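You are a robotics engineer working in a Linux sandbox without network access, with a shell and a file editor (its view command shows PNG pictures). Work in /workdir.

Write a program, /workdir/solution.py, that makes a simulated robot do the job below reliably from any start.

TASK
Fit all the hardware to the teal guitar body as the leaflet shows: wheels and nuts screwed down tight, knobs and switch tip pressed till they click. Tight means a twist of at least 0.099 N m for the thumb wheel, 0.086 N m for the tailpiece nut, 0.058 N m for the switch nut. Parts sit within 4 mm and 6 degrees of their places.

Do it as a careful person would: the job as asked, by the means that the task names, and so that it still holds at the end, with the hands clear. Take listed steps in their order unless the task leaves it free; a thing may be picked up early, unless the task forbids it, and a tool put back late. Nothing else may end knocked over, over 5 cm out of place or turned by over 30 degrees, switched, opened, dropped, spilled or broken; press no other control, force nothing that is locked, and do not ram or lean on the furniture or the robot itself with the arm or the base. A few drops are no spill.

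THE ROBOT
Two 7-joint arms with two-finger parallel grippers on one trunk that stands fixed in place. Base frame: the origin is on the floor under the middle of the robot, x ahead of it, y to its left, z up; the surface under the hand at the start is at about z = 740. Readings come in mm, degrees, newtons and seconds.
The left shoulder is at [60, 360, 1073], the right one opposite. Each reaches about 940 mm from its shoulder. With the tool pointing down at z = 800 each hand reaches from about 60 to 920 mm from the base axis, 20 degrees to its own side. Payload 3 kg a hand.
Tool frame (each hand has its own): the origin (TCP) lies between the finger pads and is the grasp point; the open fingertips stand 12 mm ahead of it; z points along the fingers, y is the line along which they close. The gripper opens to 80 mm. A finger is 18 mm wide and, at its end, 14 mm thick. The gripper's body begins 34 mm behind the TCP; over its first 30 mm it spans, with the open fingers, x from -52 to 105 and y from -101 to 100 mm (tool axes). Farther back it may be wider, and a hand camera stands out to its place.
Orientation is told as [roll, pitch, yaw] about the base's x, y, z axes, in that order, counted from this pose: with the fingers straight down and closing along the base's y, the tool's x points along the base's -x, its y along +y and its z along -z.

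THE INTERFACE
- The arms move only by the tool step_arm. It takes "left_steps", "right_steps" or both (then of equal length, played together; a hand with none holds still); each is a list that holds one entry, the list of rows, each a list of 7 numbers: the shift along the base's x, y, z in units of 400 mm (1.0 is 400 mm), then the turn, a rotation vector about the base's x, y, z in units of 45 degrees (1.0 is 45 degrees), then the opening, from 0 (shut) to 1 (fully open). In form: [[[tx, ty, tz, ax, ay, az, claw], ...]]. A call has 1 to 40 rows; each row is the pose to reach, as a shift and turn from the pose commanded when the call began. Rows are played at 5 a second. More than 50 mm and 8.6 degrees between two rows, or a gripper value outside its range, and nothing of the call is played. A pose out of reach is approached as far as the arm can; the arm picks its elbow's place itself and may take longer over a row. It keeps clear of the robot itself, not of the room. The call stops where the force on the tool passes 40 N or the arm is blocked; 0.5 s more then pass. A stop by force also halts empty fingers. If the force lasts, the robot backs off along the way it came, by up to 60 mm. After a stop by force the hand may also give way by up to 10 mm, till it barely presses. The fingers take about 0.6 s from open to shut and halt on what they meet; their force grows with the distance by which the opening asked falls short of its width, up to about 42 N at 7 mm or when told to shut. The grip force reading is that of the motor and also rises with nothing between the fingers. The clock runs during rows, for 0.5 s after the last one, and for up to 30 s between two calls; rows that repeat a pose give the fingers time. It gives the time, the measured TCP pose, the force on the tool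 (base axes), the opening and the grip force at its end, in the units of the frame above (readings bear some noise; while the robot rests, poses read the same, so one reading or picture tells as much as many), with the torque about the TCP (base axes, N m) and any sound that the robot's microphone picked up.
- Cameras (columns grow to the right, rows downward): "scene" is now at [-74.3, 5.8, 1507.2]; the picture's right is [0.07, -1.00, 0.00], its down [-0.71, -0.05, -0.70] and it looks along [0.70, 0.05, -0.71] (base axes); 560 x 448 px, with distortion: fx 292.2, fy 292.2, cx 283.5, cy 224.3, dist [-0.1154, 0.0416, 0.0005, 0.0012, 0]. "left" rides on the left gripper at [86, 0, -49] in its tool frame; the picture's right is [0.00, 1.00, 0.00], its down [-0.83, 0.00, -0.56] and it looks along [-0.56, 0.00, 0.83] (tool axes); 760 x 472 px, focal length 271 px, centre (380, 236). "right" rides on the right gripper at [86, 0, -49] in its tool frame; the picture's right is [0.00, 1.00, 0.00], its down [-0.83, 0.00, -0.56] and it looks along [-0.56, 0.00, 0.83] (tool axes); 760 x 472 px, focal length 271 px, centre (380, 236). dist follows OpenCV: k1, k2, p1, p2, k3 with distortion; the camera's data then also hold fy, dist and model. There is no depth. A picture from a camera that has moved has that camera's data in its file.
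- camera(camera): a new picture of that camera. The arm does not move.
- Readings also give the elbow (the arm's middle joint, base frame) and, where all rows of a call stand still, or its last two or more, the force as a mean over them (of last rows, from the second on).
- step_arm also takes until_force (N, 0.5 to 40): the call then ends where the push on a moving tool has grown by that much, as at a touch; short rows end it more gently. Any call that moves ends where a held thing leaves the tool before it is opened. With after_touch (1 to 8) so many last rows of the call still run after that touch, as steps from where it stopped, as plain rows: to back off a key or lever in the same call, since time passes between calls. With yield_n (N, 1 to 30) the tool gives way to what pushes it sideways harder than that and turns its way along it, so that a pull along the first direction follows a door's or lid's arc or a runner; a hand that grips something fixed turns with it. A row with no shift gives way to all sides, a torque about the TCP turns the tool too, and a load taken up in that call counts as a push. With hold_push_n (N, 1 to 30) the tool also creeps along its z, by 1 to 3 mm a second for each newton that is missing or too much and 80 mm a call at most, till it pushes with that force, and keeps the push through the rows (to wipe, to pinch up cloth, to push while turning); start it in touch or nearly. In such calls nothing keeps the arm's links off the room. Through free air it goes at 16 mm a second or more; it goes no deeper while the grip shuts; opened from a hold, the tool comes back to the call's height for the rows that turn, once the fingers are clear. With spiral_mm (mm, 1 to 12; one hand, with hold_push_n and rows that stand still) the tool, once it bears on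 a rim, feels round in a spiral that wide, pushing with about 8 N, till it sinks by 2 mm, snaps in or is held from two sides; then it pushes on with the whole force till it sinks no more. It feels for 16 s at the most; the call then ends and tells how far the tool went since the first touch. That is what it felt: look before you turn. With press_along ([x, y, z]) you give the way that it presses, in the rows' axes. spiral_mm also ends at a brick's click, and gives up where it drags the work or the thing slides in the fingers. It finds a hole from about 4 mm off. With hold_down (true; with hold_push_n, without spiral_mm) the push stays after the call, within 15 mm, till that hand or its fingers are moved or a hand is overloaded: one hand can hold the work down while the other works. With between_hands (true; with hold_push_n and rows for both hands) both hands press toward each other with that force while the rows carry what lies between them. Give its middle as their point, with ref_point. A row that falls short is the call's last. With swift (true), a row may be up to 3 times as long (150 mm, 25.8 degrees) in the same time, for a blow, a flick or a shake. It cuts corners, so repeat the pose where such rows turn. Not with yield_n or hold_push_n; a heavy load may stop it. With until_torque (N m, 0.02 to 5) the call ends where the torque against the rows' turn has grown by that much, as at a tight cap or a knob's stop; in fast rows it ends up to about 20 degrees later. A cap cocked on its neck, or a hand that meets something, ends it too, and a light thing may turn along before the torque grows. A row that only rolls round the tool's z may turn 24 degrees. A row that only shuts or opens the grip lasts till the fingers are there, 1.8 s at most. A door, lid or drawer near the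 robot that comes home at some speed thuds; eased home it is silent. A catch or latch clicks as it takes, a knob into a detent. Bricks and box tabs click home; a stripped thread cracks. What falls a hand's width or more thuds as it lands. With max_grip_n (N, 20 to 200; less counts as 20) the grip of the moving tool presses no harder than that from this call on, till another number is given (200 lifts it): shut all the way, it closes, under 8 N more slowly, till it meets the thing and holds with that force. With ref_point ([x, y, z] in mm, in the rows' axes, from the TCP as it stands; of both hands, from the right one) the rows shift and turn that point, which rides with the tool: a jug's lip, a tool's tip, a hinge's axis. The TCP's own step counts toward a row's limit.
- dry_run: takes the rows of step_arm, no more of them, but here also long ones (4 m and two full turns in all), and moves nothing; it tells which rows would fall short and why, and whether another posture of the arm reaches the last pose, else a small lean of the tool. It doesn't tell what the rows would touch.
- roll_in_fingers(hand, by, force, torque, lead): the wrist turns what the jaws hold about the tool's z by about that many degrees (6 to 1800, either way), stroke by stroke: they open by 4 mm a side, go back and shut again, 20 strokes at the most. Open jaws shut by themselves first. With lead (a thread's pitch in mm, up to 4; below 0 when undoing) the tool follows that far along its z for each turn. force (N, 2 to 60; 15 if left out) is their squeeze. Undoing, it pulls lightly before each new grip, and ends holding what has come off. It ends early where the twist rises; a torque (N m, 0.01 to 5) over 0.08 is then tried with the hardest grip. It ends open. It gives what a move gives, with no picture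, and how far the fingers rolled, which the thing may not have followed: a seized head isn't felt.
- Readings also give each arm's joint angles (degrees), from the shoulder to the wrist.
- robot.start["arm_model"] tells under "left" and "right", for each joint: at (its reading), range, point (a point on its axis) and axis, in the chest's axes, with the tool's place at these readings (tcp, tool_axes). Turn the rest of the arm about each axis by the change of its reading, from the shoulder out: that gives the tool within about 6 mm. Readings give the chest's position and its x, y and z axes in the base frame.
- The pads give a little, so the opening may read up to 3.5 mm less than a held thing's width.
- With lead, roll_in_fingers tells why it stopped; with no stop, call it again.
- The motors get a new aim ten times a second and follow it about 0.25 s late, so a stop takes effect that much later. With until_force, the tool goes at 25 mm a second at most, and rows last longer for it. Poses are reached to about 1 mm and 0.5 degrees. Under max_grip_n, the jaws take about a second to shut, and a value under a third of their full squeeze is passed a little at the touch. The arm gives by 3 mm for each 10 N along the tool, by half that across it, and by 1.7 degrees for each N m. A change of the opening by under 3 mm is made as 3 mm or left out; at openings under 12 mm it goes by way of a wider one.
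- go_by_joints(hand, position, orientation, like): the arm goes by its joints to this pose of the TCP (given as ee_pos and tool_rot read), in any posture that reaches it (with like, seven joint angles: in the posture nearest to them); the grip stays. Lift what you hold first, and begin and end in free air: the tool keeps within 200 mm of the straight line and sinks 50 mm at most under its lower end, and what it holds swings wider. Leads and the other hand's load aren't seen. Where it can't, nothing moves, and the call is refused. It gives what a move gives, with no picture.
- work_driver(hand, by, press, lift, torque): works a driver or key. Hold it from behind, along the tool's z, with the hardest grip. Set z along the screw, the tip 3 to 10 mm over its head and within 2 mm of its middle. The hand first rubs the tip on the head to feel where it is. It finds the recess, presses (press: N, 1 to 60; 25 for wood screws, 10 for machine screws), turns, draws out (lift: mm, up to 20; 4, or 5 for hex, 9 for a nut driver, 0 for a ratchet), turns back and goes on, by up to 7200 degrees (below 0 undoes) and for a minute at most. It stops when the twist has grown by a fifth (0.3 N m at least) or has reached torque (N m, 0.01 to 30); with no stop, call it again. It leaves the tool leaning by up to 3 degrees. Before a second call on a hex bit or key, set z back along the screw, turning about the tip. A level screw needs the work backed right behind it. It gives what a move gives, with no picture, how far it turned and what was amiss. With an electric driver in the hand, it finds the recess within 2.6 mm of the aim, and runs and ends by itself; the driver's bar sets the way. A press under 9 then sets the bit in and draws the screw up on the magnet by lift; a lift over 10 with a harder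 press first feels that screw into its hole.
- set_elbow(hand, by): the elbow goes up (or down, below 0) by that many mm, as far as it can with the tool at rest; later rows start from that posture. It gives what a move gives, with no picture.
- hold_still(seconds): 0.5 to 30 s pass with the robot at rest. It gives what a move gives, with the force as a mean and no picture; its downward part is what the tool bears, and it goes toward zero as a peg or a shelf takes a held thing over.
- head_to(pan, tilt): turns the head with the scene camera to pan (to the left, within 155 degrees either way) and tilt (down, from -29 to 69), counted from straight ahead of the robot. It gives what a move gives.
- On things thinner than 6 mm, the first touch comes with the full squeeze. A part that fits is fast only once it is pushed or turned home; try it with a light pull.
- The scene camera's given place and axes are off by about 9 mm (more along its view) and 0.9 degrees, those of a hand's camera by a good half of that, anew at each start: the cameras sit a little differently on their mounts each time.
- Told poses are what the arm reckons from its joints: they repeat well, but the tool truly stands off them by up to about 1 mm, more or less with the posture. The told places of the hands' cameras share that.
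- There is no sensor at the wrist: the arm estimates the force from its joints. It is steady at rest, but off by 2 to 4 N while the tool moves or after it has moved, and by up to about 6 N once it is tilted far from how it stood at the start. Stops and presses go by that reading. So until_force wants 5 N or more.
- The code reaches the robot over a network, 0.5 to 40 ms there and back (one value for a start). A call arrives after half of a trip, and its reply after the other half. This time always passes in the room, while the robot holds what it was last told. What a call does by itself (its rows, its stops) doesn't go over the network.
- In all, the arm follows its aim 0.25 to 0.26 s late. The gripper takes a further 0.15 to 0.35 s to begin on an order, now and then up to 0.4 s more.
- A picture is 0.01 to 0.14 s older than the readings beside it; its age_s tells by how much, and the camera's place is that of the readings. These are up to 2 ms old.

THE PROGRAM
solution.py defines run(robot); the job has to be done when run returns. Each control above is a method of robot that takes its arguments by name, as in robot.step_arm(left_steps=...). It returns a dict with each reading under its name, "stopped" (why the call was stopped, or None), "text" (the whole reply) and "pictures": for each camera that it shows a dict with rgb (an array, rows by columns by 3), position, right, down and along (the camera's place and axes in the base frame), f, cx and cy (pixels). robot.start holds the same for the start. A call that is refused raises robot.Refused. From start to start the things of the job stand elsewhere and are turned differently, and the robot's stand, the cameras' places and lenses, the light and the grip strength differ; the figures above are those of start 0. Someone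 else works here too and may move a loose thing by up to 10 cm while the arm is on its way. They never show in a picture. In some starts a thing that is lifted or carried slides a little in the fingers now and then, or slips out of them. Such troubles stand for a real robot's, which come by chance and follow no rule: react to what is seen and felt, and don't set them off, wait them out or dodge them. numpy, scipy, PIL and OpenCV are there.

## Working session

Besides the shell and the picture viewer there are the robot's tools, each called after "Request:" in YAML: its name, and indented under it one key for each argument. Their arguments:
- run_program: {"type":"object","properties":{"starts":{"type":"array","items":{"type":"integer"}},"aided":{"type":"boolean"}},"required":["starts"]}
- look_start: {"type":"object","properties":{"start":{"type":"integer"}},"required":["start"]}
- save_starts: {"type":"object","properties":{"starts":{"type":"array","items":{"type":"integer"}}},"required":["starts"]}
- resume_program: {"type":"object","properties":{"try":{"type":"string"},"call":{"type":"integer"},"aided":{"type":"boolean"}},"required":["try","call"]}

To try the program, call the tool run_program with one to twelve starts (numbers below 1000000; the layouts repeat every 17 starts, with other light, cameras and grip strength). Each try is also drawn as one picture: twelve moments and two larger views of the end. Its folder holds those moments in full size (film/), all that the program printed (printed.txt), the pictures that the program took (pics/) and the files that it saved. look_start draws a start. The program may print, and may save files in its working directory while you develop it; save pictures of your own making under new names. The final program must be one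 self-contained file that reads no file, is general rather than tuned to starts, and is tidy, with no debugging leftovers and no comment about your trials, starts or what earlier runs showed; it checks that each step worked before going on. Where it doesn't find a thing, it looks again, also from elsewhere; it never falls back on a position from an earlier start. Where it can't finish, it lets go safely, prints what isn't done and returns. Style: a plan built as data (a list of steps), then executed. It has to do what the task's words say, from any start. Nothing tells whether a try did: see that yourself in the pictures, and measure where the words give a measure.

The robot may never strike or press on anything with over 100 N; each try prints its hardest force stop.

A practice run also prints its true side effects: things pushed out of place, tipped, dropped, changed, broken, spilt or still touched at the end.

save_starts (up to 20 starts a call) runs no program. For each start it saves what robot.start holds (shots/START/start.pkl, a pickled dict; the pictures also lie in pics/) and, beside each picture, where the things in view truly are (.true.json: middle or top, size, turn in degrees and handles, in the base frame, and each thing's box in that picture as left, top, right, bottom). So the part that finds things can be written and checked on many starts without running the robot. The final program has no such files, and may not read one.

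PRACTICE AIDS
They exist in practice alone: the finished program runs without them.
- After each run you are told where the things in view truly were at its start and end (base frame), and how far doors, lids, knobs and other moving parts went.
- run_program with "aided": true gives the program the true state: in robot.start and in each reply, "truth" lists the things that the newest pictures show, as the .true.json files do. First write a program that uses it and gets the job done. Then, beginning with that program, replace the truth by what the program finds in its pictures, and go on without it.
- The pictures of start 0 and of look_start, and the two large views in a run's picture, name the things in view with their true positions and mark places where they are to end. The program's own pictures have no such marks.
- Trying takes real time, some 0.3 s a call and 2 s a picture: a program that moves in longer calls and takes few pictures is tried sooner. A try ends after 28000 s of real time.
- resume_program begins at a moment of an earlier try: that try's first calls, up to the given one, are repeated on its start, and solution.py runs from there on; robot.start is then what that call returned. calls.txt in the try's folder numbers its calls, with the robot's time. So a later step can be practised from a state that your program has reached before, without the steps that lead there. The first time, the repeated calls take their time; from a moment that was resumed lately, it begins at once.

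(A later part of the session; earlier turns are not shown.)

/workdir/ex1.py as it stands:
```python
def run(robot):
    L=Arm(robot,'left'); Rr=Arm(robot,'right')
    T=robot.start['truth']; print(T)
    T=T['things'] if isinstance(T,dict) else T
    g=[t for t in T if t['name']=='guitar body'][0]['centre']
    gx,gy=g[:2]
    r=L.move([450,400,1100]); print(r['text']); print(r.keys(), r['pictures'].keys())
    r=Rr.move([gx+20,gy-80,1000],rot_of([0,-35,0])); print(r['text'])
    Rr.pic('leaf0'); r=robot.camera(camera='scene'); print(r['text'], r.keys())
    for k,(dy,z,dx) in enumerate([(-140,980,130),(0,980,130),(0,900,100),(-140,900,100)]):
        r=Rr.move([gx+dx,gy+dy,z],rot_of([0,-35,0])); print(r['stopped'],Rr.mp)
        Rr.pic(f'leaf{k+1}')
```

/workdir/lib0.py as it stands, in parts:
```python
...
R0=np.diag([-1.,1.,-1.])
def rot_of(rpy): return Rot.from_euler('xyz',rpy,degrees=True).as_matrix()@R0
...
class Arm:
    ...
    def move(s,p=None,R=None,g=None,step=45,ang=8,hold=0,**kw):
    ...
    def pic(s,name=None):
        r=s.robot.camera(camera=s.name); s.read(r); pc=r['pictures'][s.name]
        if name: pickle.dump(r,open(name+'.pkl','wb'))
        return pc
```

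View /workdir/v/a.png

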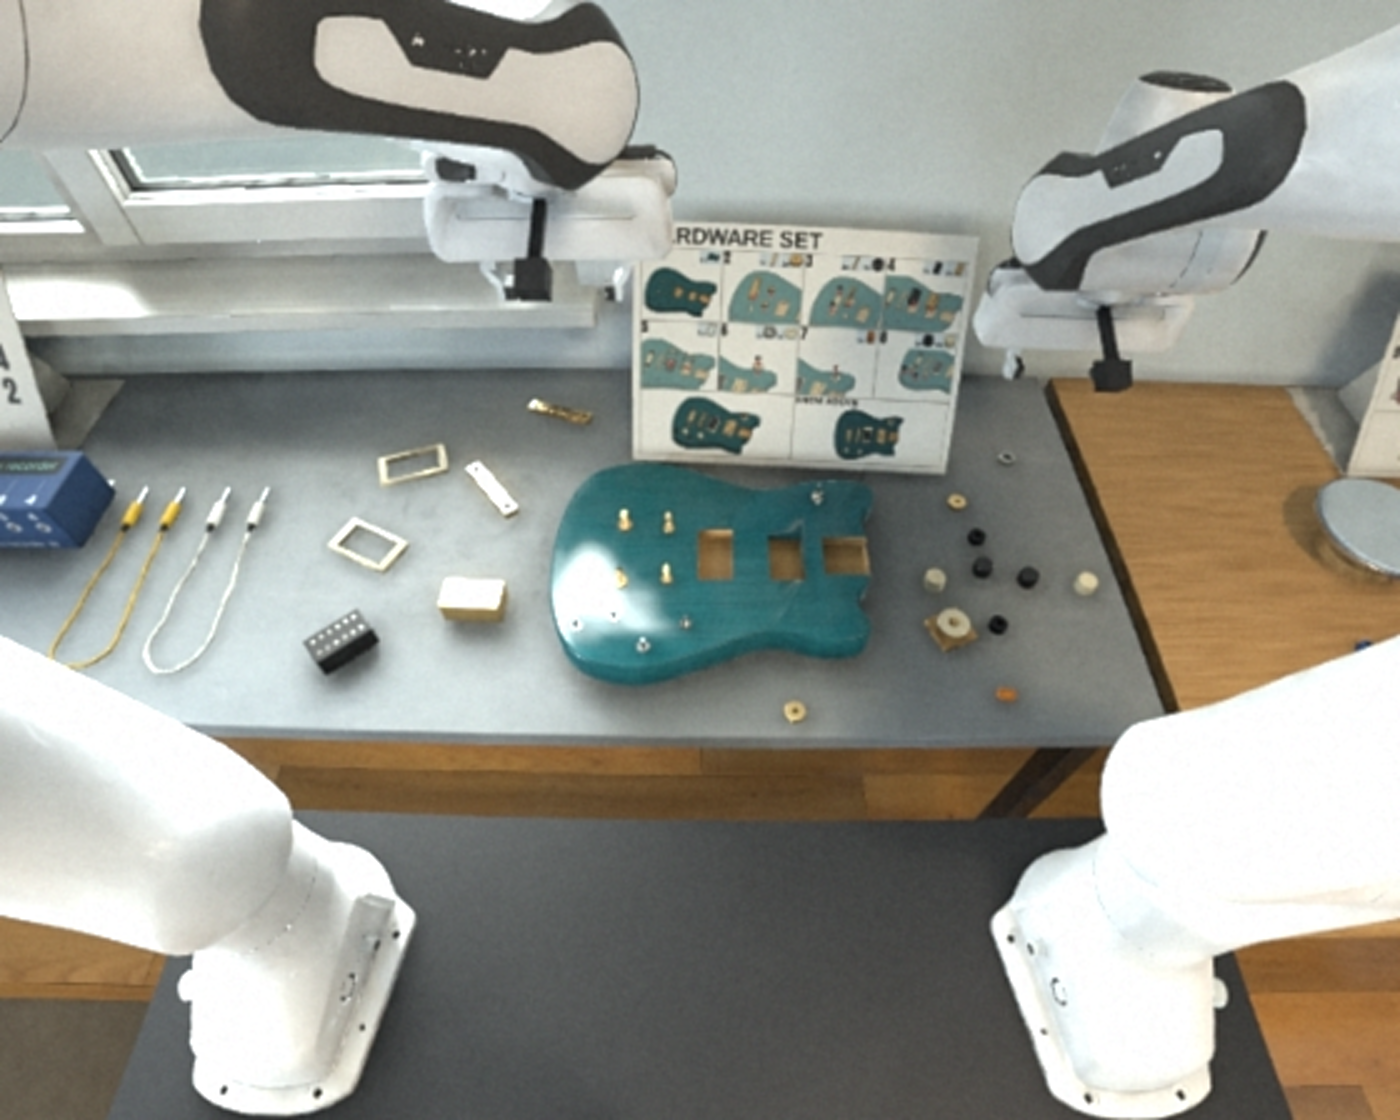

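```bash
cd /workdir; python3 - <<'E'
import pickle,numpy as np,cv2
s=pickle.load(open('shots/2/start.pkl','rb'))
p=s['pictures']['scene']
def ray(p,u,v):
    K=np.array([[p['f'],0,p['cx']],[0,p.get('fy',p['f']),p['cy']],[0,0,1]])
    x,y=cv2.undistortPoints(np.array([[[u,v]]],float),K,p.get('dist',np.zeros(5)))[0,0]
    return p['along']+x*p['right']+y*p['down']
for u,v in [(635,458),(945,472),(1050,378),(1175,740),(100,725),(120,375)]:
    d=ray(p,u/2.5,v/2.5); print(p['position']+d*(740-p['position'][2])/d[2])
d=ray(p,978/2.5,238/2.5)
for z in (900,950,1000): print(p['position']+d*(z-p['position'][2])/d[2])
E
```

```text
[656.20572319 102.63027205 740.        ]
[ 632.56389606 -318.42589954  740.        ]
[ 833.65444457 -522.06377968  740.        ]
[ 241.01874982 -503.19451271  740.        ]
[250.71205826 683.58315324 740.        ]
[855.3177985  957.89996176 740.        ]
[ 956.24634859 -393.38587629  900.        ]
[ 869.04467393 -360.35314658  950.        ]
[ 781.84299927 -327.32041687 1000.        ]
```

```bash
cd /workdir; sed -i 's/\[(-140,980,130),(0,980,130),(0,900,100),(-140,900,100)\]/[(-200,1000,170),(10,1000,170),(-95,1000,170),(10,900,140),(-95,900,140),(-200,900,140)]/' ex1.py; cat lib0.py ex1.py > solution.py
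```

```text
(no output)
```

Request:
run_program:
  starts: [2]
  aided: true

```text
start 2: the program crashed; ended at 4 s after 3 calls; force stops 0; side effects: none; picture: runs/003_start2/film.png
truly, at the start (base frame, mm): guitar body middle [459.0, -15.0, 775.0], turned -90.0 degrees; gold pickup middle [410.0, 268.0, 755.0], turned 178.0 degrees; pickup ring middle [497.0, 422.0, 744.0], turned -26.0 degrees; black pickup middle [352.0, 410.0, 755.0], turned 42.0 degrees; pickup ring middle [635.0, 397.0, 744.0], turned -161.0 degrees; guitar bridge middle [739.0, 208.0, 747.0], turned -18.0 degrees; tailpiece middle [589.0, 280.0, 746.0], turned 129.0 degrees; switch ring middle [383.0, -282.0, 759.0], turned -66.0 degrees; thumb wheel middle [279.0, -95.0, 744.0], turned -26.0 degrees; tailpiece nut middle [519.0, -340.0, 745.0], turned -180.0 degrees; thumb wheel middle [577.0, -327.0, 744.0], turned 6.0 degrees; tailpiece nut middle [389.0, -339.0, 745.0], turned -11.0 degrees; cream knob middle [447.0, -462.0, 748.0], turned 131.0 degrees; cream knob middle [450.0, -273.0, 748.0], turned -87.0 degrees; black knob middle [470.0, -337.0, 748.0], turned 56.0 degrees; black knob middle [456.0, -391.0, 748.0], turned -22.0 degrees
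truly, at the end (base frame, mm): guitar body middle [459.0, -15.0, 775.0], turned -90.0 degrees; gold pickup middle [410.0, 268.0, 755.0], turned 178.0 degrees; pickup ring middle [497.0, 422.0, 744.0], turned -26.0 degrees; black pickup middle [352.0, 410.0, 755.0], turned 42.0 degrees; pickup ring middle [635.0, 397.0, 744.0], turned -161.0 degrees; guitar bridge middle [739.0, 208.0, 747.0], turned -18.0 degrees; tailpiece middle [589.0, 280.0, 746.0], turned 129.0 degrees; switch ring middle [383.0, -282.0, 759.0], turned -66.0 degrees; thumb wheel middle [279.0, -95.0, 744.0], turned -26.0 degrees; tailpiece nut middle [519.0, -340.0, 745.0], turned -180.0 degrees; thumb wheel middle [577.0, -327.0, 744.0], turned 6.0 degrees; tailpiece nut middle [389.0, -339.0, 745.0], turned -11.0 degrees; cream knob middle [447.0, -462.0, 748.0], turned 131.0 degrees; cream knob middle [450.0, -273.0, 748.0], turned -87.0 degrees; black knob middle [470.0, -337.0, 748.0], turned 56.0 degrees; black knob middle [456.0, -391.0, 748.0], turned -22.0 degrees
t_tool_rot: [0.0, 0.0, 0.1]
right_ft_force: [0.3, 0.5, 0.4]
right_ft_torque: [-0.03, 0.1, 0.0]
right_finger_gap: 80.1
right_finger_force: 0.0
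right_joint angles: [-1.0, -4.2, 0.6, 136.0, 0.1, 48.2, -0.5]
right_elbow: [118.9, -360.0, 1393.9]
left joints allow a turn about the tool's z of: [260.0, -180.0]
chest position: [0.1, -0.3, 1072.9]
chest axes: [[1.0, 0.0, -0.0001], [0.0, 1.0, 0.0002], [0.0001, -0.0002, 1.0]]
head pan, tilt: [0.1, 53.3]
dict_keys(['stopped', 'text', 't', 'left_ee_pos', 'left_tool_rot', 'left_ft_force', 'left_ft_torque', 'left_finger_gap', 'left_finger_force', 'left_joint angles', 'left_elbow', 'right_ee_pos', 'right_tool_rot', 'right_ft_force', 'right_ft_torque', 'right_finger_gap', 'right_finger_force', 'right_joint angles', 'right_elbow', "left joints allow a turn about the tool's z of", 'chest position', 'chest axes', 'head pan, tilt', 'truth', 'pictures']) dict_keys([])
t: 4.0
left_ee_pos: [450.0, 400.1, 1099.7]
left_tool_rot: [0.0, 0.0, 0.0]
left_ft_force: [0.4, -0.3, 0.6]
left_ft_torque: [-0.09, -0.2, 0.01]
left_finger_gap: 80.1
left_finger_force: 0.0
left_joint angles: [7.6, -29.5, -12.1, 143.0, -6.5, 66.0, -0.2]
left_elbow: [-22.2, 387.9, 1388.0]
right_ee_pos: [478.0, -94.1, 1000.0]
right_tool_rot: [0.0, -35.0, 0.0]
right_ft_force: [1.1, -2.2, 0.4]
right_ft_torque: [0.25, 0.27, 0.16]
right_finger_gap: 80.1
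right_finger_force: 0.1
right_joint angles: [-14.2, -15.2, 46.1, 151.3, -39.6, 12.3, 70.6]
right_elbow: [48.2, -296.0, 1393.0]
right joints allow a turn about the tool's z of: [130.0, -290.0]
chest position: [0.1, 0.1, 1072.9]
chest axes: [[1.0, 0.0, -0.0001], [0.0, 1.0, -0.0001], [0.0001, 0.0001, 1.0]]
head pan, tilt: [0.1, 53.3]
Traceback (most recent call last):
  File "solution.py", line 38, in run
    Rr.pic('leaf0'); r=robot.camera(camera='scene'); print(r['text'], r.keys())
    ~~~~~~^^^^^^^^^
  File "solution.py", line 27, in pic
    r=s.robot.camera(camera=s.name); s.read(r); pc=r['pictures'][s.name]
                                     ~~~~~~^^^
  File "solution.py", line 11, in read
    s.mp=np.array(r[n+'_ee_pos'],float); s.mR=rot_of(r[n+'_tool_rot']); s.gap=r[n+'_finger_gap']; s.f=np.array(r[n+'_ft_force']); s.tq=np.array(r[n+'_ft_torque'])
                  ~^^^^^^^^^^^^^
KeyError: 'right_ee_pos'
```

```bash
cd /workdir; sed -i "s/r=s.robot.camera(camera=s.name); s.read(r); pc=/r=s.robot.camera(camera=s.name); r['arm']=s.r; pc=/" lib0.py; sed -i "s/; print(T)//" ex1.py; cat lib0.py ex1.py > solution.py
```

```text
(no output)
```

Request:
run_program:
  starts: [2]
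  aided: true

```text
start 2: the program ran to its end; ended at 15 s after 16 calls; force stops 0; side effects: none; picture: runs/004_start2/film.png
truly, at the start (base frame, mm): guitar body middle [459.0, -15.0, 775.0], turned -90.0 degrees; gold pickup middle [410.0, 268.0, 755.0], turned 178.0 degrees; pickup ring middle [497.0, 422.0, 744.0], turned -26.0 degrees; black pickup middle [352.0, 410.0, 755.0], turned 42.0 degrees; pickup ring middle [635.0, 397.0, 744.0], turned -161.0 degrees; guitar bridge middle [739.0, 208.0, 747.0], turned -18.0 degrees; tailpiece middle [589.0, 280.0, 746.0], turned 129.0 degrees; switch ring middle [383.0, -282.0, 759.0], turned -66.0 degrees; thumb wheel middle [279.0, -95.0, 744.0], turned -26.0 degrees; tailpiece nut middle [519.0, -340.0, 745.0], turned -180.0 degrees; thumb wheel middle [577.0, -327.0, 744.0], turned 6.0 degrees; tailpiece nut middle [389.0, -339.0, 745.0], turned -11.0 degrees; cream knob middle [447.0, -462.0, 748.0], turned 131.0 degrees; cream knob middle [450.0, -273.0, 748.0], turned -87.0 degrees; black knob middle [470.0, -337.0, 748.0], turned 56.0 degrees; black knob middle [456.0, -391.0, 748.0], turned -22.0 degrees
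truly, at the end (base frame, mm): guitar body middle [459.0, -15.0, 775.0], turned -90.0 degrees; gold pickup middle [410.0, 268.0, 755.0], turned 178.0 degrees; pickup ring middle [497.0, 422.0, 744.0], turned -26.0 degrees; black pickup middle [352.0, 410.0, 755.0], turned 42.0 degrees; pickup ring middle [635.0, 397.0, 744.0], turned -161.0 degrees; guitar bridge middle [739.0, 208.0, 747.0], turned -18.0 degrees; tailpiece middle [589.0, 280.0, 746.0], turned 129.0 degrees; switch ring middle [383.0, -282.0, 759.0], turned -66.0 degrees; thumb wheel middle [279.0, -95.0, 744.0], turned -26.0 degrees; tailpiece nut middle [519.0, -340.0, 745.0], turned -180.0 degrees; thumb wheel middle [577.0, -327.0, 744.0], turned 6.0 degrees; tailpiece nut middle [389.0, -339.0, 745.0], turned -11.0 degrees; cream knob middle [447.0, -462.0, 748.0], turned 131.0 degrees; cream knob middle [450.0, -273.0, 748.0], turned -87.0 degrees; black knob middle [470.0, -337.0, 748.0], turned 56.0 degrees; black knob middle [456.0, -391.0, 748.0], turned -22.0 degrees
t: 2.0
left_ee_pos: [449.2, 400.3, 1099.9]
left_tool_rot: [-0.2, -0.1, -0.1]
left_ft_force: [-1.2, -1.9, 0.6]
left_ft_torque: [0.14, -0.24, -0.11]
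left_finger_gap: 80.1
left_finger_force: 0.0
left_joint angles: [7.7, -29.7, -12.2, 143.2, -6.4, 66.0, -0.5]
left_elbow: [-23.1, 388.9, 1386.8]
right_ee_pos: [548.4, -363.5, 992.2]
right_tool_rot: [0.0, 0.0, 0.1]
right_ft_force: [0.3, 0.5, 0.4]
right_ft_torque: [-0.03, 0.1, 0.0]
right_finger_gap: 80.1
right_finger_force: 0.0
right_joint angles: [-1.0, -4.2, 0.6, 136.0, 0.1, 48.2, -0.5]
right_elbow: [118.9, -360.0, 1393.9]
left joints allow a turn about the tool's z of: [260.0, -180.0]
chest position: [0.1, -0.3, 1072.9]
chest axes: [[1.0, 0.0, -0.0001], [0.0, 1.0, 0.0002], [0.0001, -0.0002, 1.0]]
head pan, tilt: [0.1, 53.3]
dict_keys(['stopped', 'text', 't', 'left_ee_pos', 'left_tool_rot', 'left_ft_force', 'left_ft_torque', 'left_finger_gap', 'left_finger_force', 'left_joint angles', 'left_elbow', 'right_ee_pos', 'right_tool_rot', 'right_ft_force', 'right_ft_torque', 'right_finger_gap', 'right_finger_force', 'right_joint angles', 'right_elbow', "left joints allow a turn about the tool's z of", 'chest position', 'chest axes', 'head pan, tilt', 'truth', 'pictures']) dict_keys([])
t: 4.0
left_ee_pos: [450.0, 400.1, 1099.7]
left_tool_rot: [0.0, 0.0, 0.0]
left_ft_force: [0.4, -0.3, 0.6]
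left_ft_torque: [-0.09, -0.2, 0.01]
left_finger_gap: 80.1
left_finger_force: 0.0
left_joint angles: [7.6, -29.5, -12.1, 143.0, -6.5, 66.0, -0.2]
left_elbow: [-22.2, 387.9, 1388.0]
right_ee_pos: [478.0, -94.1, 1000.0]
right_tool_rot: [0.0, -35.0, 0.0]
right_ft_force: [1.1, -2.2, 0.4]
right_ft_torque: [0.25, 0.27, 0.16]
right_finger_gap: 80.1
right_finger_force: 0.1
right_joint angles: [-14.2, -15.2, 46.1, 151.3, -39.6, 12.3, 70.6]
right_elbow: [48.2, -296.0, 1393.0]
right joints allow a turn about the tool's z of: [130.0, -290.0]
chest position: [0.1, 0.1, 1072.9]
chest axes: [[1.0, 0.0, -0.0001], [0.0, 1.0, -0.0001], [0.0001, 0.0001, 1.0]]
head pan, tilt: [0.1, 53.3]
taken dict_keys(['stopped', 'text', 'taken', 'truth', 'pictures'])
None [ 629.1 -215.6 1000. ]
None [628.7  -6.1 999.7]
None [ 629.  -109.3  999.4]
None [599.1  -6.2 900.1]
None [ 599.4 -109.4  900.6]
None [ 598.7 -214.3  900.3]
```

```bash
cd /workdir; ls runs/004_start2 runs/004_start2/*/; cat runs/004_start2/calls.txt | cut -c1-200; python3 - <<'E'
import pickle,numpy as np,cv2
from PIL import Image
for k in range(7):
    r=pickle.load(open(f'runs/004_start2/leaf{k}.pkl','rb')) if __import__('os').path.exists(f'runs/004_start2/leaf{k}.pkl') else None
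    if r is None: print('none'); break
    im=r['pictures']['right']['rgb'][::-1,::-1]
    Image.fromarray(cv2.resize(im,None,fx=2,fy=2,interpolation=cv2.INTER_CUBIC)).save(f'v/leaf{k}.png')
E
```

```text
runs/004_start2:
calls.txt
film
film.png
leaf0.pkl
leaf1.pkl
leaf2.pkl
leaf3.pkl
leaf4.pkl
leaf5.pkl
leaf6.pkl
pics
printed.txt
solution.py

runs/004_start2/film/:
00_0s.png
01_0s.png
02_4s.png
03_4s.png
04_4s.png
05_10s.png
06_10s.png
07_15s.png
08_15s.png
09_15s.png
10_15s.png
11_15s.png

runs/004_start2/pics/:
000_left.json
000_left.png
000_right.json
000_right.png
000_scene.json
000_scene.png
003_right.json
003_right.png
004_scene.json
004_scene.png
006_right.json
006_right.png
008_right.json
008_right.png
011_right.json
011_right.png
013_right.json
013_right.png
015_right.json
015_right.png
018_right.json
018_right.png
1 2.0 s step_arm
2 4.0 s step_arm
3 4.0 s camera
4 4.1 s camera
5 5.6 s step_arm
6 5.7 s camera
7 8.0 s step_arm
8 8.0 s camera
9 9.9 s step_arm
10 9.9 s camera
11 12.0 s step_arm
12 12.0 s camera
13 13.9 s step_arm
14 14.0 s camera
15 15.1 s step_arm
16 15.1 s camera
```

View /workdir/v/leaf3.png

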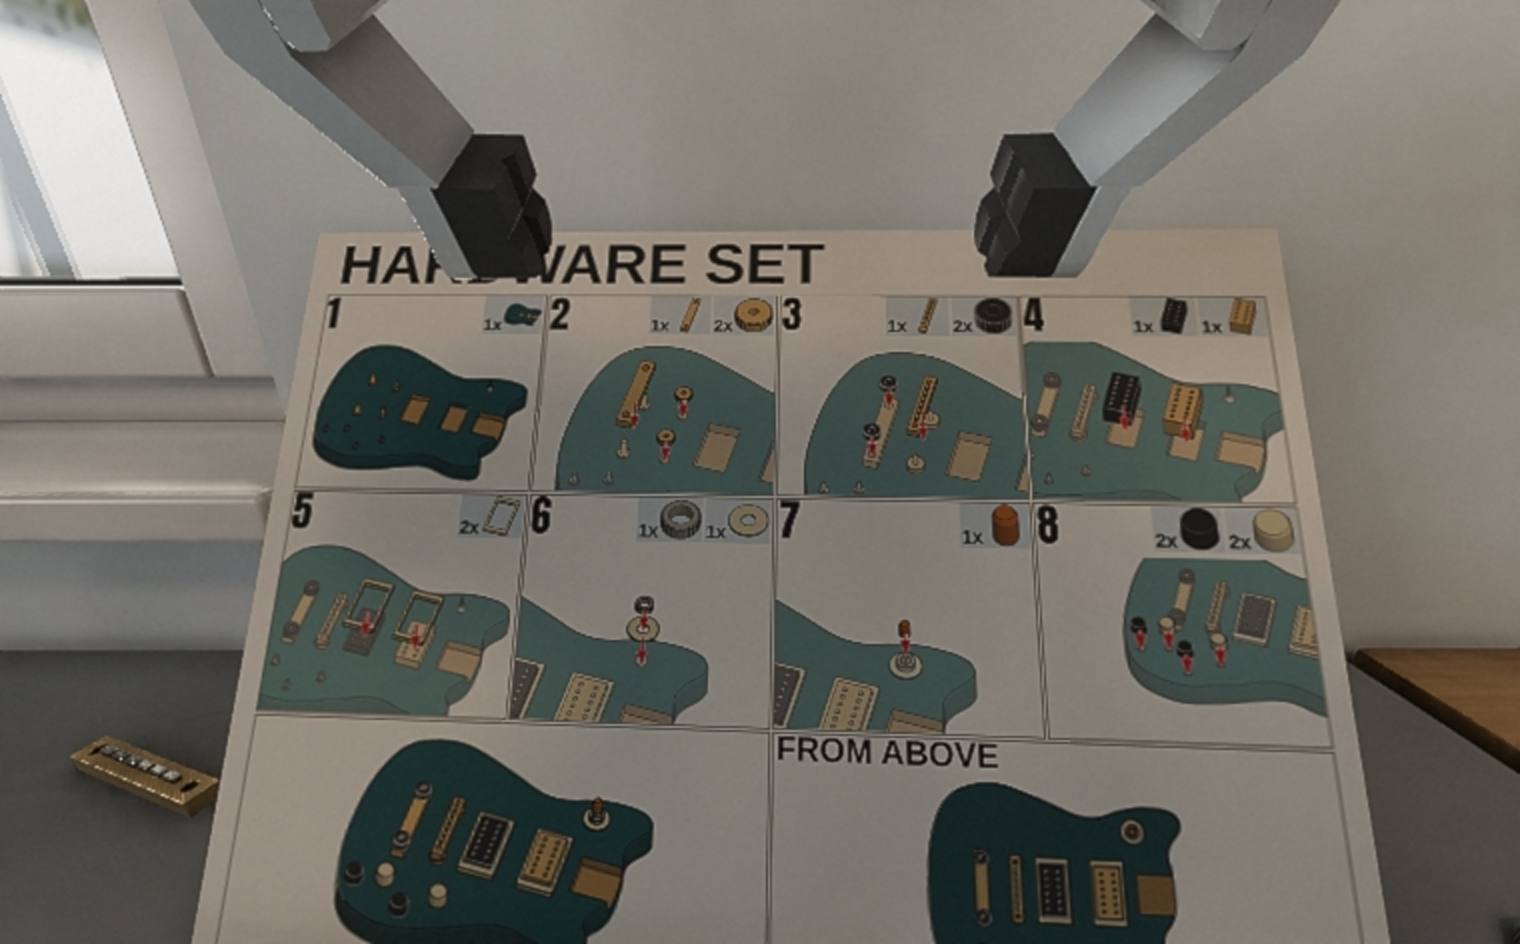

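View /workdir/v/leaf5.png

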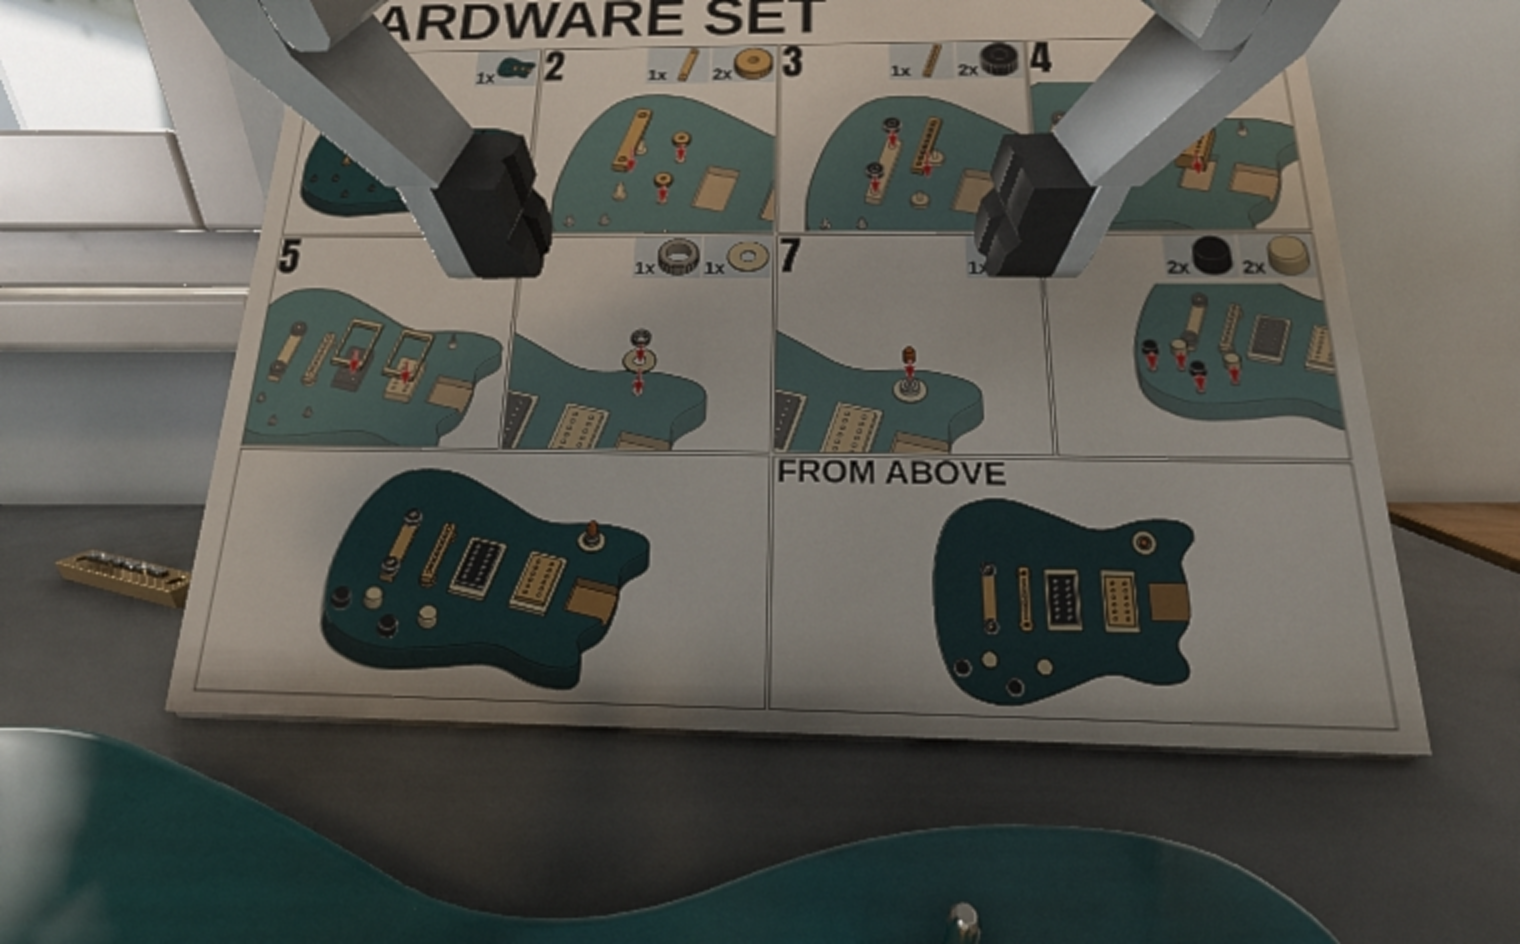

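View /workdir/runs/004_start2/film.png

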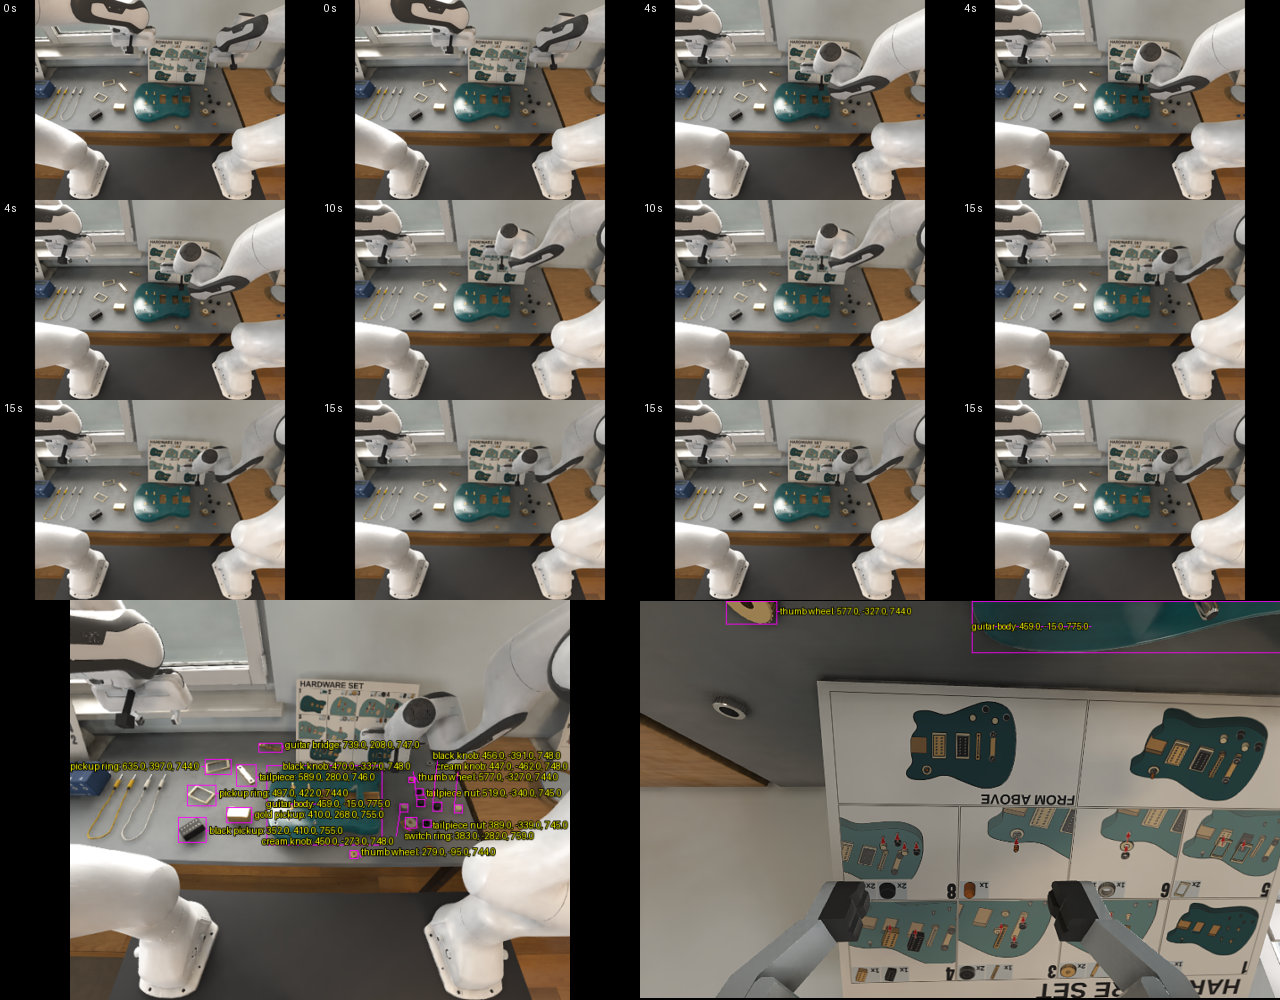

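```bash
cd /workdir; cat >> lib0.py <<'E'
CAM_P=np.array([86.,0,-49]); CAM_A=np.array([-0.5628,0,0.8266])
def view(a,target,dist,pitch,yaw,name,g=None):
    R=Rot.from_euler('z',yaw,degrees=True).as_matrix()@rot_of([0,pitch,0])
    p=np.array(target,float)-R@(CAM_A*dist+CAM_P)
    r=a.move(p,R,g=g,hold=2)
    print(name,r['stopped'],np.round(a.mp-p,1),r[a.name+'_joint angles'])
    return a.pic(name)
E
cat > ex2.py <<'E'
def run(robot):
    L=Arm(robot,'left'); Rr=Arm(robot,'right')
    T=robot.start['truth']
    T=T['things'] if isinstance(T,dict) else T
    g=[t for t in T if t['name']=='guitar body'][0]['centre']
    gx,gy=g[:2]
    L.move([450,450,1100])
    k=0
    for tgt,d,pi,yw in [((0,0),260,34,0),((0,0),260,0,0),((0,0),260,10,60),((0,0),260,10,-45),((0,80),150,34,0),((0,80),150,0,0),((0,80),150,0,60),((0,80),150,0,-45),
        ((-90,90),140,34,0),((-90,90),140,0,0),((-90,90),140,0,60),((-90,90),140,-15,-30),((0,-60),150,34,0),((0,-60),150,0,0),((0,-60),150,0,60),((100,-130),140,34,0),((100,-130),140,0,0),((100,-130),140,0,70),((100,-130),140,-20,-40)]:
        view(Rr,[gx+tgt[0],gy+tgt[1],790],d,pi,yw,f'g{k}'); k+=1
    k=0
    for tgt in [(383,-282,755),(450,-300,748),(460,-420,748),(550,-335,745),(670,-410,745),(295,-330,745)]:
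        for pi,yw,d in [(34,0,125),(0,0,110),(-15,40,125)]:
            view(Rr,tgt,d,pi,yw,f's{k}'); k+=1
        Rr.move(Rr.p+[0,0,40])
    Rr.move([450,-400,1050],R0)
    k=0
    for t in T[1:7]:
        for pi,yw,d in [(34,0,140),(0,0,125),(-15,-40,135)]:
            view(L,t['centre'],d,pi,yw,f'b{k}'); k+=1
        L.move(L.p+[0,0,40])
    L.move([450,400,1050],R0)
E
cat lib0.py ex2.py > solution.py
```

```text
(no output)
```

Request:
run_program:
  starts: [2]
  aided: true

```text
start 2: the program ran to its end; ended at 150 s after 125 calls; force stops 4, the hardest at 50 N; side effects: none; picture: runs/005_start2/film.png
truly, at the start (base frame, mm): guitar body middle [459.0, -15.0, 775.0], turned -90.0 degrees; gold pickup middle [410.0, 268.0, 755.0], turned 178.0 degrees; pickup ring middle [497.0, 422.0, 744.0], turned -26.0 degrees; black pickup middle [352.0, 410.0, 755.0], turned 42.0 degrees; pickup ring middle [635.0, 397.0, 744.0], turned -161.0 degrees; guitar bridge middle [739.0, 208.0, 747.0], turned -18.0 degrees; tailpiece middle [589.0, 280.0, 746.0], turned 129.0 degrees; switch ring middle [383.0, -282.0, 759.0], turned -66.0 degrees; thumb wheel middle [279.0, -95.0, 744.0], turned -26.0 degrees; tailpiece nut middle [519.0, -340.0, 745.0], turned -180.0 degrees; thumb wheel middle [577.0, -327.0, 744.0], turned 6.0 degrees; tailpiece nut middle [389.0, -339.0, 745.0], turned -11.0 degrees; cream knob middle [447.0, -462.0, 748.0], turned 131.0 degrees; cream knob middle [450.0, -273.0, 748.0], turned -87.0 degrees; black knob middle [470.0, -337.0, 748.0], turned 56.0 degrees; black knob middle [456.0, -391.0, 748.0], turned -22.0 degrees
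truly, at the end (base frame, mm): guitar body middle [459.0, -15.0, 775.0], turned -90.0 degrees; pickup ring middle [497.0, 422.0, 744.0], turned -26.0 degrees; pickup ring middle [635.0, 397.0, 744.0], turned -161.0 degrees; guitar bridge middle [739.0, 208.0, 747.0], turned -18.0 degrees; tailpiece middle [589.0, 280.0, 746.0], turned 129.0 degrees; switch ring middle [383.0, -282.0, 759.0], turned -66.0 degrees; thumb wheel middle [279.0, -95.0, 744.0], turned -26.0 degrees; tailpiece nut middle [519.0, -340.0, 745.0], turned -180.0 degrees; thumb wheel middle [577.0, -327.0, 744.0], turned 6.0 degrees; tailpiece nut middle [389.0, -339.0, 745.0], turned -11.0 degrees; cream knob middle [447.0, -462.0, 748.0], turned 131.0 degrees; cream knob middle [450.0, -273.0, 748.0], turned -87.0 degrees; black knob middle [470.0, -337.0, 748.0], turned 56.0 degrees; black knob middle [456.0, -391.0, 748.0], turned -22.0 degrees; switch nut middle [660.0, -414.0, 744.0], turned -40.0 degrees; switch tip middle [299.0, -329.0, 746.0], turned -102.0 degrees
7.5, 68.5, 46.0, -41.1]
s11 None [-1.  -0.3 -0.1] [-116.8, -37.1, 125.4, 136.7, 85.7, 34.7, -100.9]
s12 stopped in row 8 (right hand): the force on the tool passed its limit at 40 N (the readings are from after the stop); the commanded pose is now the measured one [-33.   12.9  13.8] [-143.4, -68.3, 123.2, 80.8, 46.6, 85.8, -34.9]
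s13 None [-3.1  0.8  1.9] [-134.2, -61.6, 122.7, 102.8, 65.5, 55.5, -43.5]
s14 None [-0.1  0.8 -0.2] [-136.1, -50.3, 128.2, 113.4, 77.2, 45.8, -95.9]
s15 None [-0.5  0.8 -0.2] [-96.7, -45.5, 113.6, 149.0, 51.5, 67.0, -34.5]
s16 None [-0.8  0.7 -0.2] [-73.7, -33.7, 108.7, 168.7, 90.8, 31.7, -52.7]
s17 None [-0.1  0.7 -0.1] [-65.3, -15.8, 93.8, 173.7, 117.3, 20.6, -125.9]
b0 None [-0.3 -0.6 -0.4] [15.0, 22.7, -4.0, 130.7, 8.7, 60.4, 4.5]
b1 None [ 0.2 -0.5 -0.3] [20.3, 8.4, -5.3, 159.4, 3.1, 12.2, 12.1]
b2 None [ 0.1 -0.3  0.1] [-44.2, 11.8, 56.9, 169.9, 14.1, -10.2, -43.4]
b3 None [-0.1 -0.5 -0.6] [-139.4, -49.5, 130.0, 110.9, 31.8, 74.9, -28.9]
b4 None [-0.2 -0.6 -0.8] [-130.2, -31.1, 130.2, 140.5, 53.9, 29.4, -45.8]
b5 None [ 0.2 -0.8  0.2] [-136.3, -22.8, 133.9, 145.7, 78.9, 26.1, -113.1]
b6 None [ 0.  -0.4  0. ] [-116.6, -39.0, 115.9, 141.3, 34.8, 63.9, -33.8]
b7 None [ 0.1 -0.7 -0.2] [-101.5, -15.7, 108.7, 165.9, 59.5, 17.0, -50.5]
b8 None [ 0.3 -0.1 -0.2] [-118.4, 1.0, 118.0, 168.4, 88.4, 8.7, -127.8]
b9 stopped in row 10 (left hand): the force on the tool passed its limit at 50 N (the readings are from after the stop); the commanded pose is now the measured one [ -6.1  -2.7 -16.6] [-152.3, -66.3, 135.0, 74.1, 34.9, 89.2, -22.0]
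b10 None [-0.8  0.5  0.5] [-133.0, -50.5, 127.5, 113.0, 57.3, 47.6, -38.9]
b11 None [-0.1  1.1  0.7] [-138.9, -39.2, 134.9, 122.4, 71.2, 37.0, -96.3]
b12 stopped in row 6 (left hand): the force on the tool passed its limit at 40 N (the readings are from after the stop); the commanded pose is now the measured one [-64.7  82.2  21.1] [-137.5, -61.3, 128.6, 82.4, 46.4, 75.4, -34.4]
b13 stopped in row 3 (left hand): the force on the tool passed its limit at 40 N (the readings are from after the stop); the commanded pose is now the measured one [-30.4  69.1  11.9] [-134.8, -60.9, 128.1, 86.1, 51.0, 68.9, -29.6]
b14 None [-4.8  6.1 -1.3] [-129.1, -52.4, 136.4, 101.0, 68.4, 38.6, -67.6]
b15 None [-0.3 -0.4  0.5] [-135.4, -63.8, 127.8, 83.8, 43.4, 92.9, -17.9]
b16 None [-0.1 -0.7 -0.1] [-113.5, -49.7, 122.7, 121.0, 61.3, 47.3, -30.8]
b17 None [-0.  -0.8 -0.2] [-118.8, -36.2, 131.5, 130.9, 77.1, 31.0, -89.1]
```

View /workdir/runs/005_start2/film.png

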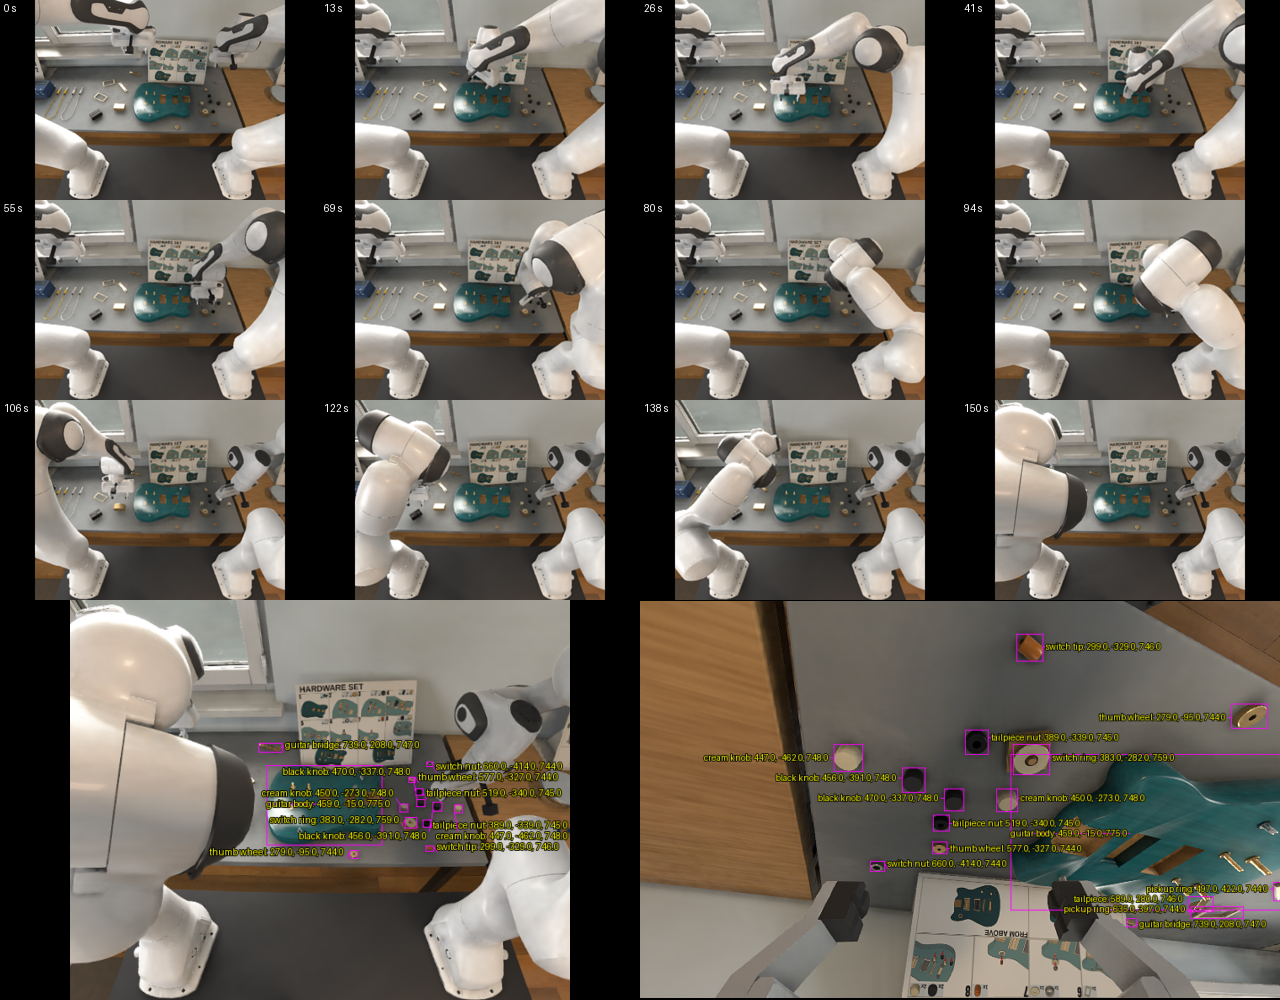

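```bash
cd /workdir; head -32 runs/005_start2/printed.txt | cut -c1-200; cat > vlib.py <<'E'
import pickle,numpy as np,cv2
from PIL import Image
def load(run,name):
    r=pickle.load(open(f'runs/{run}/{name}.pkl','rb'))
    p=list(r['pictures'].values())[0]; p['arm']=r.get('arm'); p['truth']=r.get('truth')
    return p
def sheet(ims,cols,out,scale=1):
    ims=[cv2.resize(i,None,fx=scale,fy=scale,interpolation=cv2.INTER_CUBIC if scale>1 else cv2.INTER_AREA) for i in ims]
    h=max(i.shape[0] for i in ims); w=max(i.shape[1] for i in ims)
    ims=[np.pad(i if i.ndim==3 else np.dstack([i]*3),((0,h-i.shape[0]),(0,w-i.shape[1]),(0,0))) for i in ims]
    while len(ims)%cols: ims.append(ims[0]*0)
    Image.fromarray(np.vstack([np.hstack(ims[i:i+cols]) for i in range(0,len(ims),cols)]).astype(np.uint8)).save(out)
E
python3 - <<'E'
from vlib import *
sheet([load('005_start2',f'g{k}')['rgb'] for k in (0,1,4,5,9,10)],2,'v/a.png')
sheet([load('005_start2',f'g{k}')['rgb'] for k in (11,12,13,16,17,18)],2,'v/b.png')
E
```

```text
g0 None [-0.1  0.  -0.2] [17.5, 27.1, 16.8, 97.6, 10.9, 85.1, 30.7]
g1 None [-0.5  0.1  0.4] [24.7, -1.4, 20.9, 138.8, 0.9, 42.5, 44.9]
g2 None [-0.3  0.4  0. ] [21.9, 4.7, 19.1, 128.1, -5.8, 56.9, -15.4]
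g3 None [-0.4  0.4  0.1] [25.6, 5.0, 16.3, 129.7, 11.8, 46.7, 78.7]
g4 None [-0.3 -0.3 -0.5] [22.6, 44.9, 19.4, 86.9, 7.5, 77.1, 36.5]
g5 None [0.1 0.2 0.6] [33.6, 23.8, 13.1, 120.0, -8.7, 37.0, 52.7]
g6 None [-0.3 -0.2 -0.1] [23.6, 25.4, 23.3, 119.7, -16.2, 37.8, -2.2]
g7 None [-0.3 -0.2  0.4] [41.7, 23.1, 4.9, 120.6, -3.1, 36.3, 94.0]
g8 None [-0.6 -0.3  0.5] [24.3, 36.2, 22.0, 104.9, 11.5, 66.2, 38.4]
g9 None [-0.1 -0.3  0.3] [38.8, 18.9, 14.6, 129.8, -8.7, 32.2, 60.2]
g10 None [-0.3 -0.4  0.1] [29.5, 20.6, 24.4, 128.9, -15.8, 33.3, 6.0]
g11 None [-0.7 -0.1 -0.2] [56.7, 18.2, 1.2, 130.0, -27.9, 34.7, 111.5]
g12 None [-0.3 -0.2  0.1] [16.1, 31.8, 12.7, 107.3, 9.4, 72.1, 23.5]
g13 None [-0.7 -0.3  0.4] [24.8, 11.6, 10.2, 139.3, -4.3, 29.4, 38.6]
g14 None [-0.7 -0.3  0.2] [16.8, 12.0, 18.0, 139.2, -7.7, 29.6, -18.9]
g15 None [-0.5 -0.3  0.4] [13.1, 42.6, 6.4, 88.7, 6.2, 81.3, 16.5]
g16 None [-0.4 -1.1 -0.3] [19.2, 19.9, 3.6, 127.4, -1.9, 32.9, 24.4]
g17 None [-0.4 -0.6  0.2] [8.0, 20.3, 15.4, 127.7, -10.0, 33.1, -39.2]
g18 None [-0.3  0.1  0.3] [49.9, 18.9, -23.0, 133.8, -29.0, 24.1, 94.8]
s0 None [-0.5 -0.5  0.4] [11.7, 21.6, -1.9, 136.1, 7.6, 56.1, 3.9]
s1 None [-0.6 -0.3 -0.3] [16.7, 9.1, -3.2, 162.8, 3.1, 8.1, 10.4]
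s2 None [-0.3  0.5  0.3] [-33.9, 9.5, 38.1, 173.2, -13.3, -13.1, -23.5]
s3 None [-0.7 -0.4 -0.1] [-117.6, -51.6, 123.1, 119.7, 44.4, 77.0, -25.7]
s4 None [-0.7 -0.4 -0. ] [-99.2, -39.2, 119.1, 145.0, 70.8, 35.8, -40.2]
s5 None [-0.7 -0.4 -0.1] [-102.9, -24.6, 123.1, 152.1, 94.8, 24.3, -106.3]
s6 None [-0.7 -0.5  0. ] [-128.4, -56.3, 120.5, 117.8, 42.0, 76.3, -36.7]
s7 None [-0.4 -0.5  0.4] [-115.6, -41.5, 118.3, 143.1, 71.3, 38.3, -56.4]
s8 None [-0.7 -0.1  0.1] [-120.1, -27.1, 119.9, 150.3, 87.5, 31.8, -117.8]
s9 None [-1.3 -0.2 -0.2] [-131.9, -62.9, 124.3, 96.6, 44.7, 86.7, -25.7]
s10 None [-0.9 -0.3  0.4] [-113.3, -51.1, 120.3, 127.5, 68.5, 46.0, -41.1]
s11 None [-1.  -0.3 -0.1] [-116.8, -37.1, 125.4, 136.7, 85.7, 34.7, -100.9]
s12 stopped in row 8 (right hand): the force on the tool passed its limit at 40 N (the readings are from after the stop); the commanded pose is now the measured one [-33.   12.9  13.8] [-143.4, -68.3,
```

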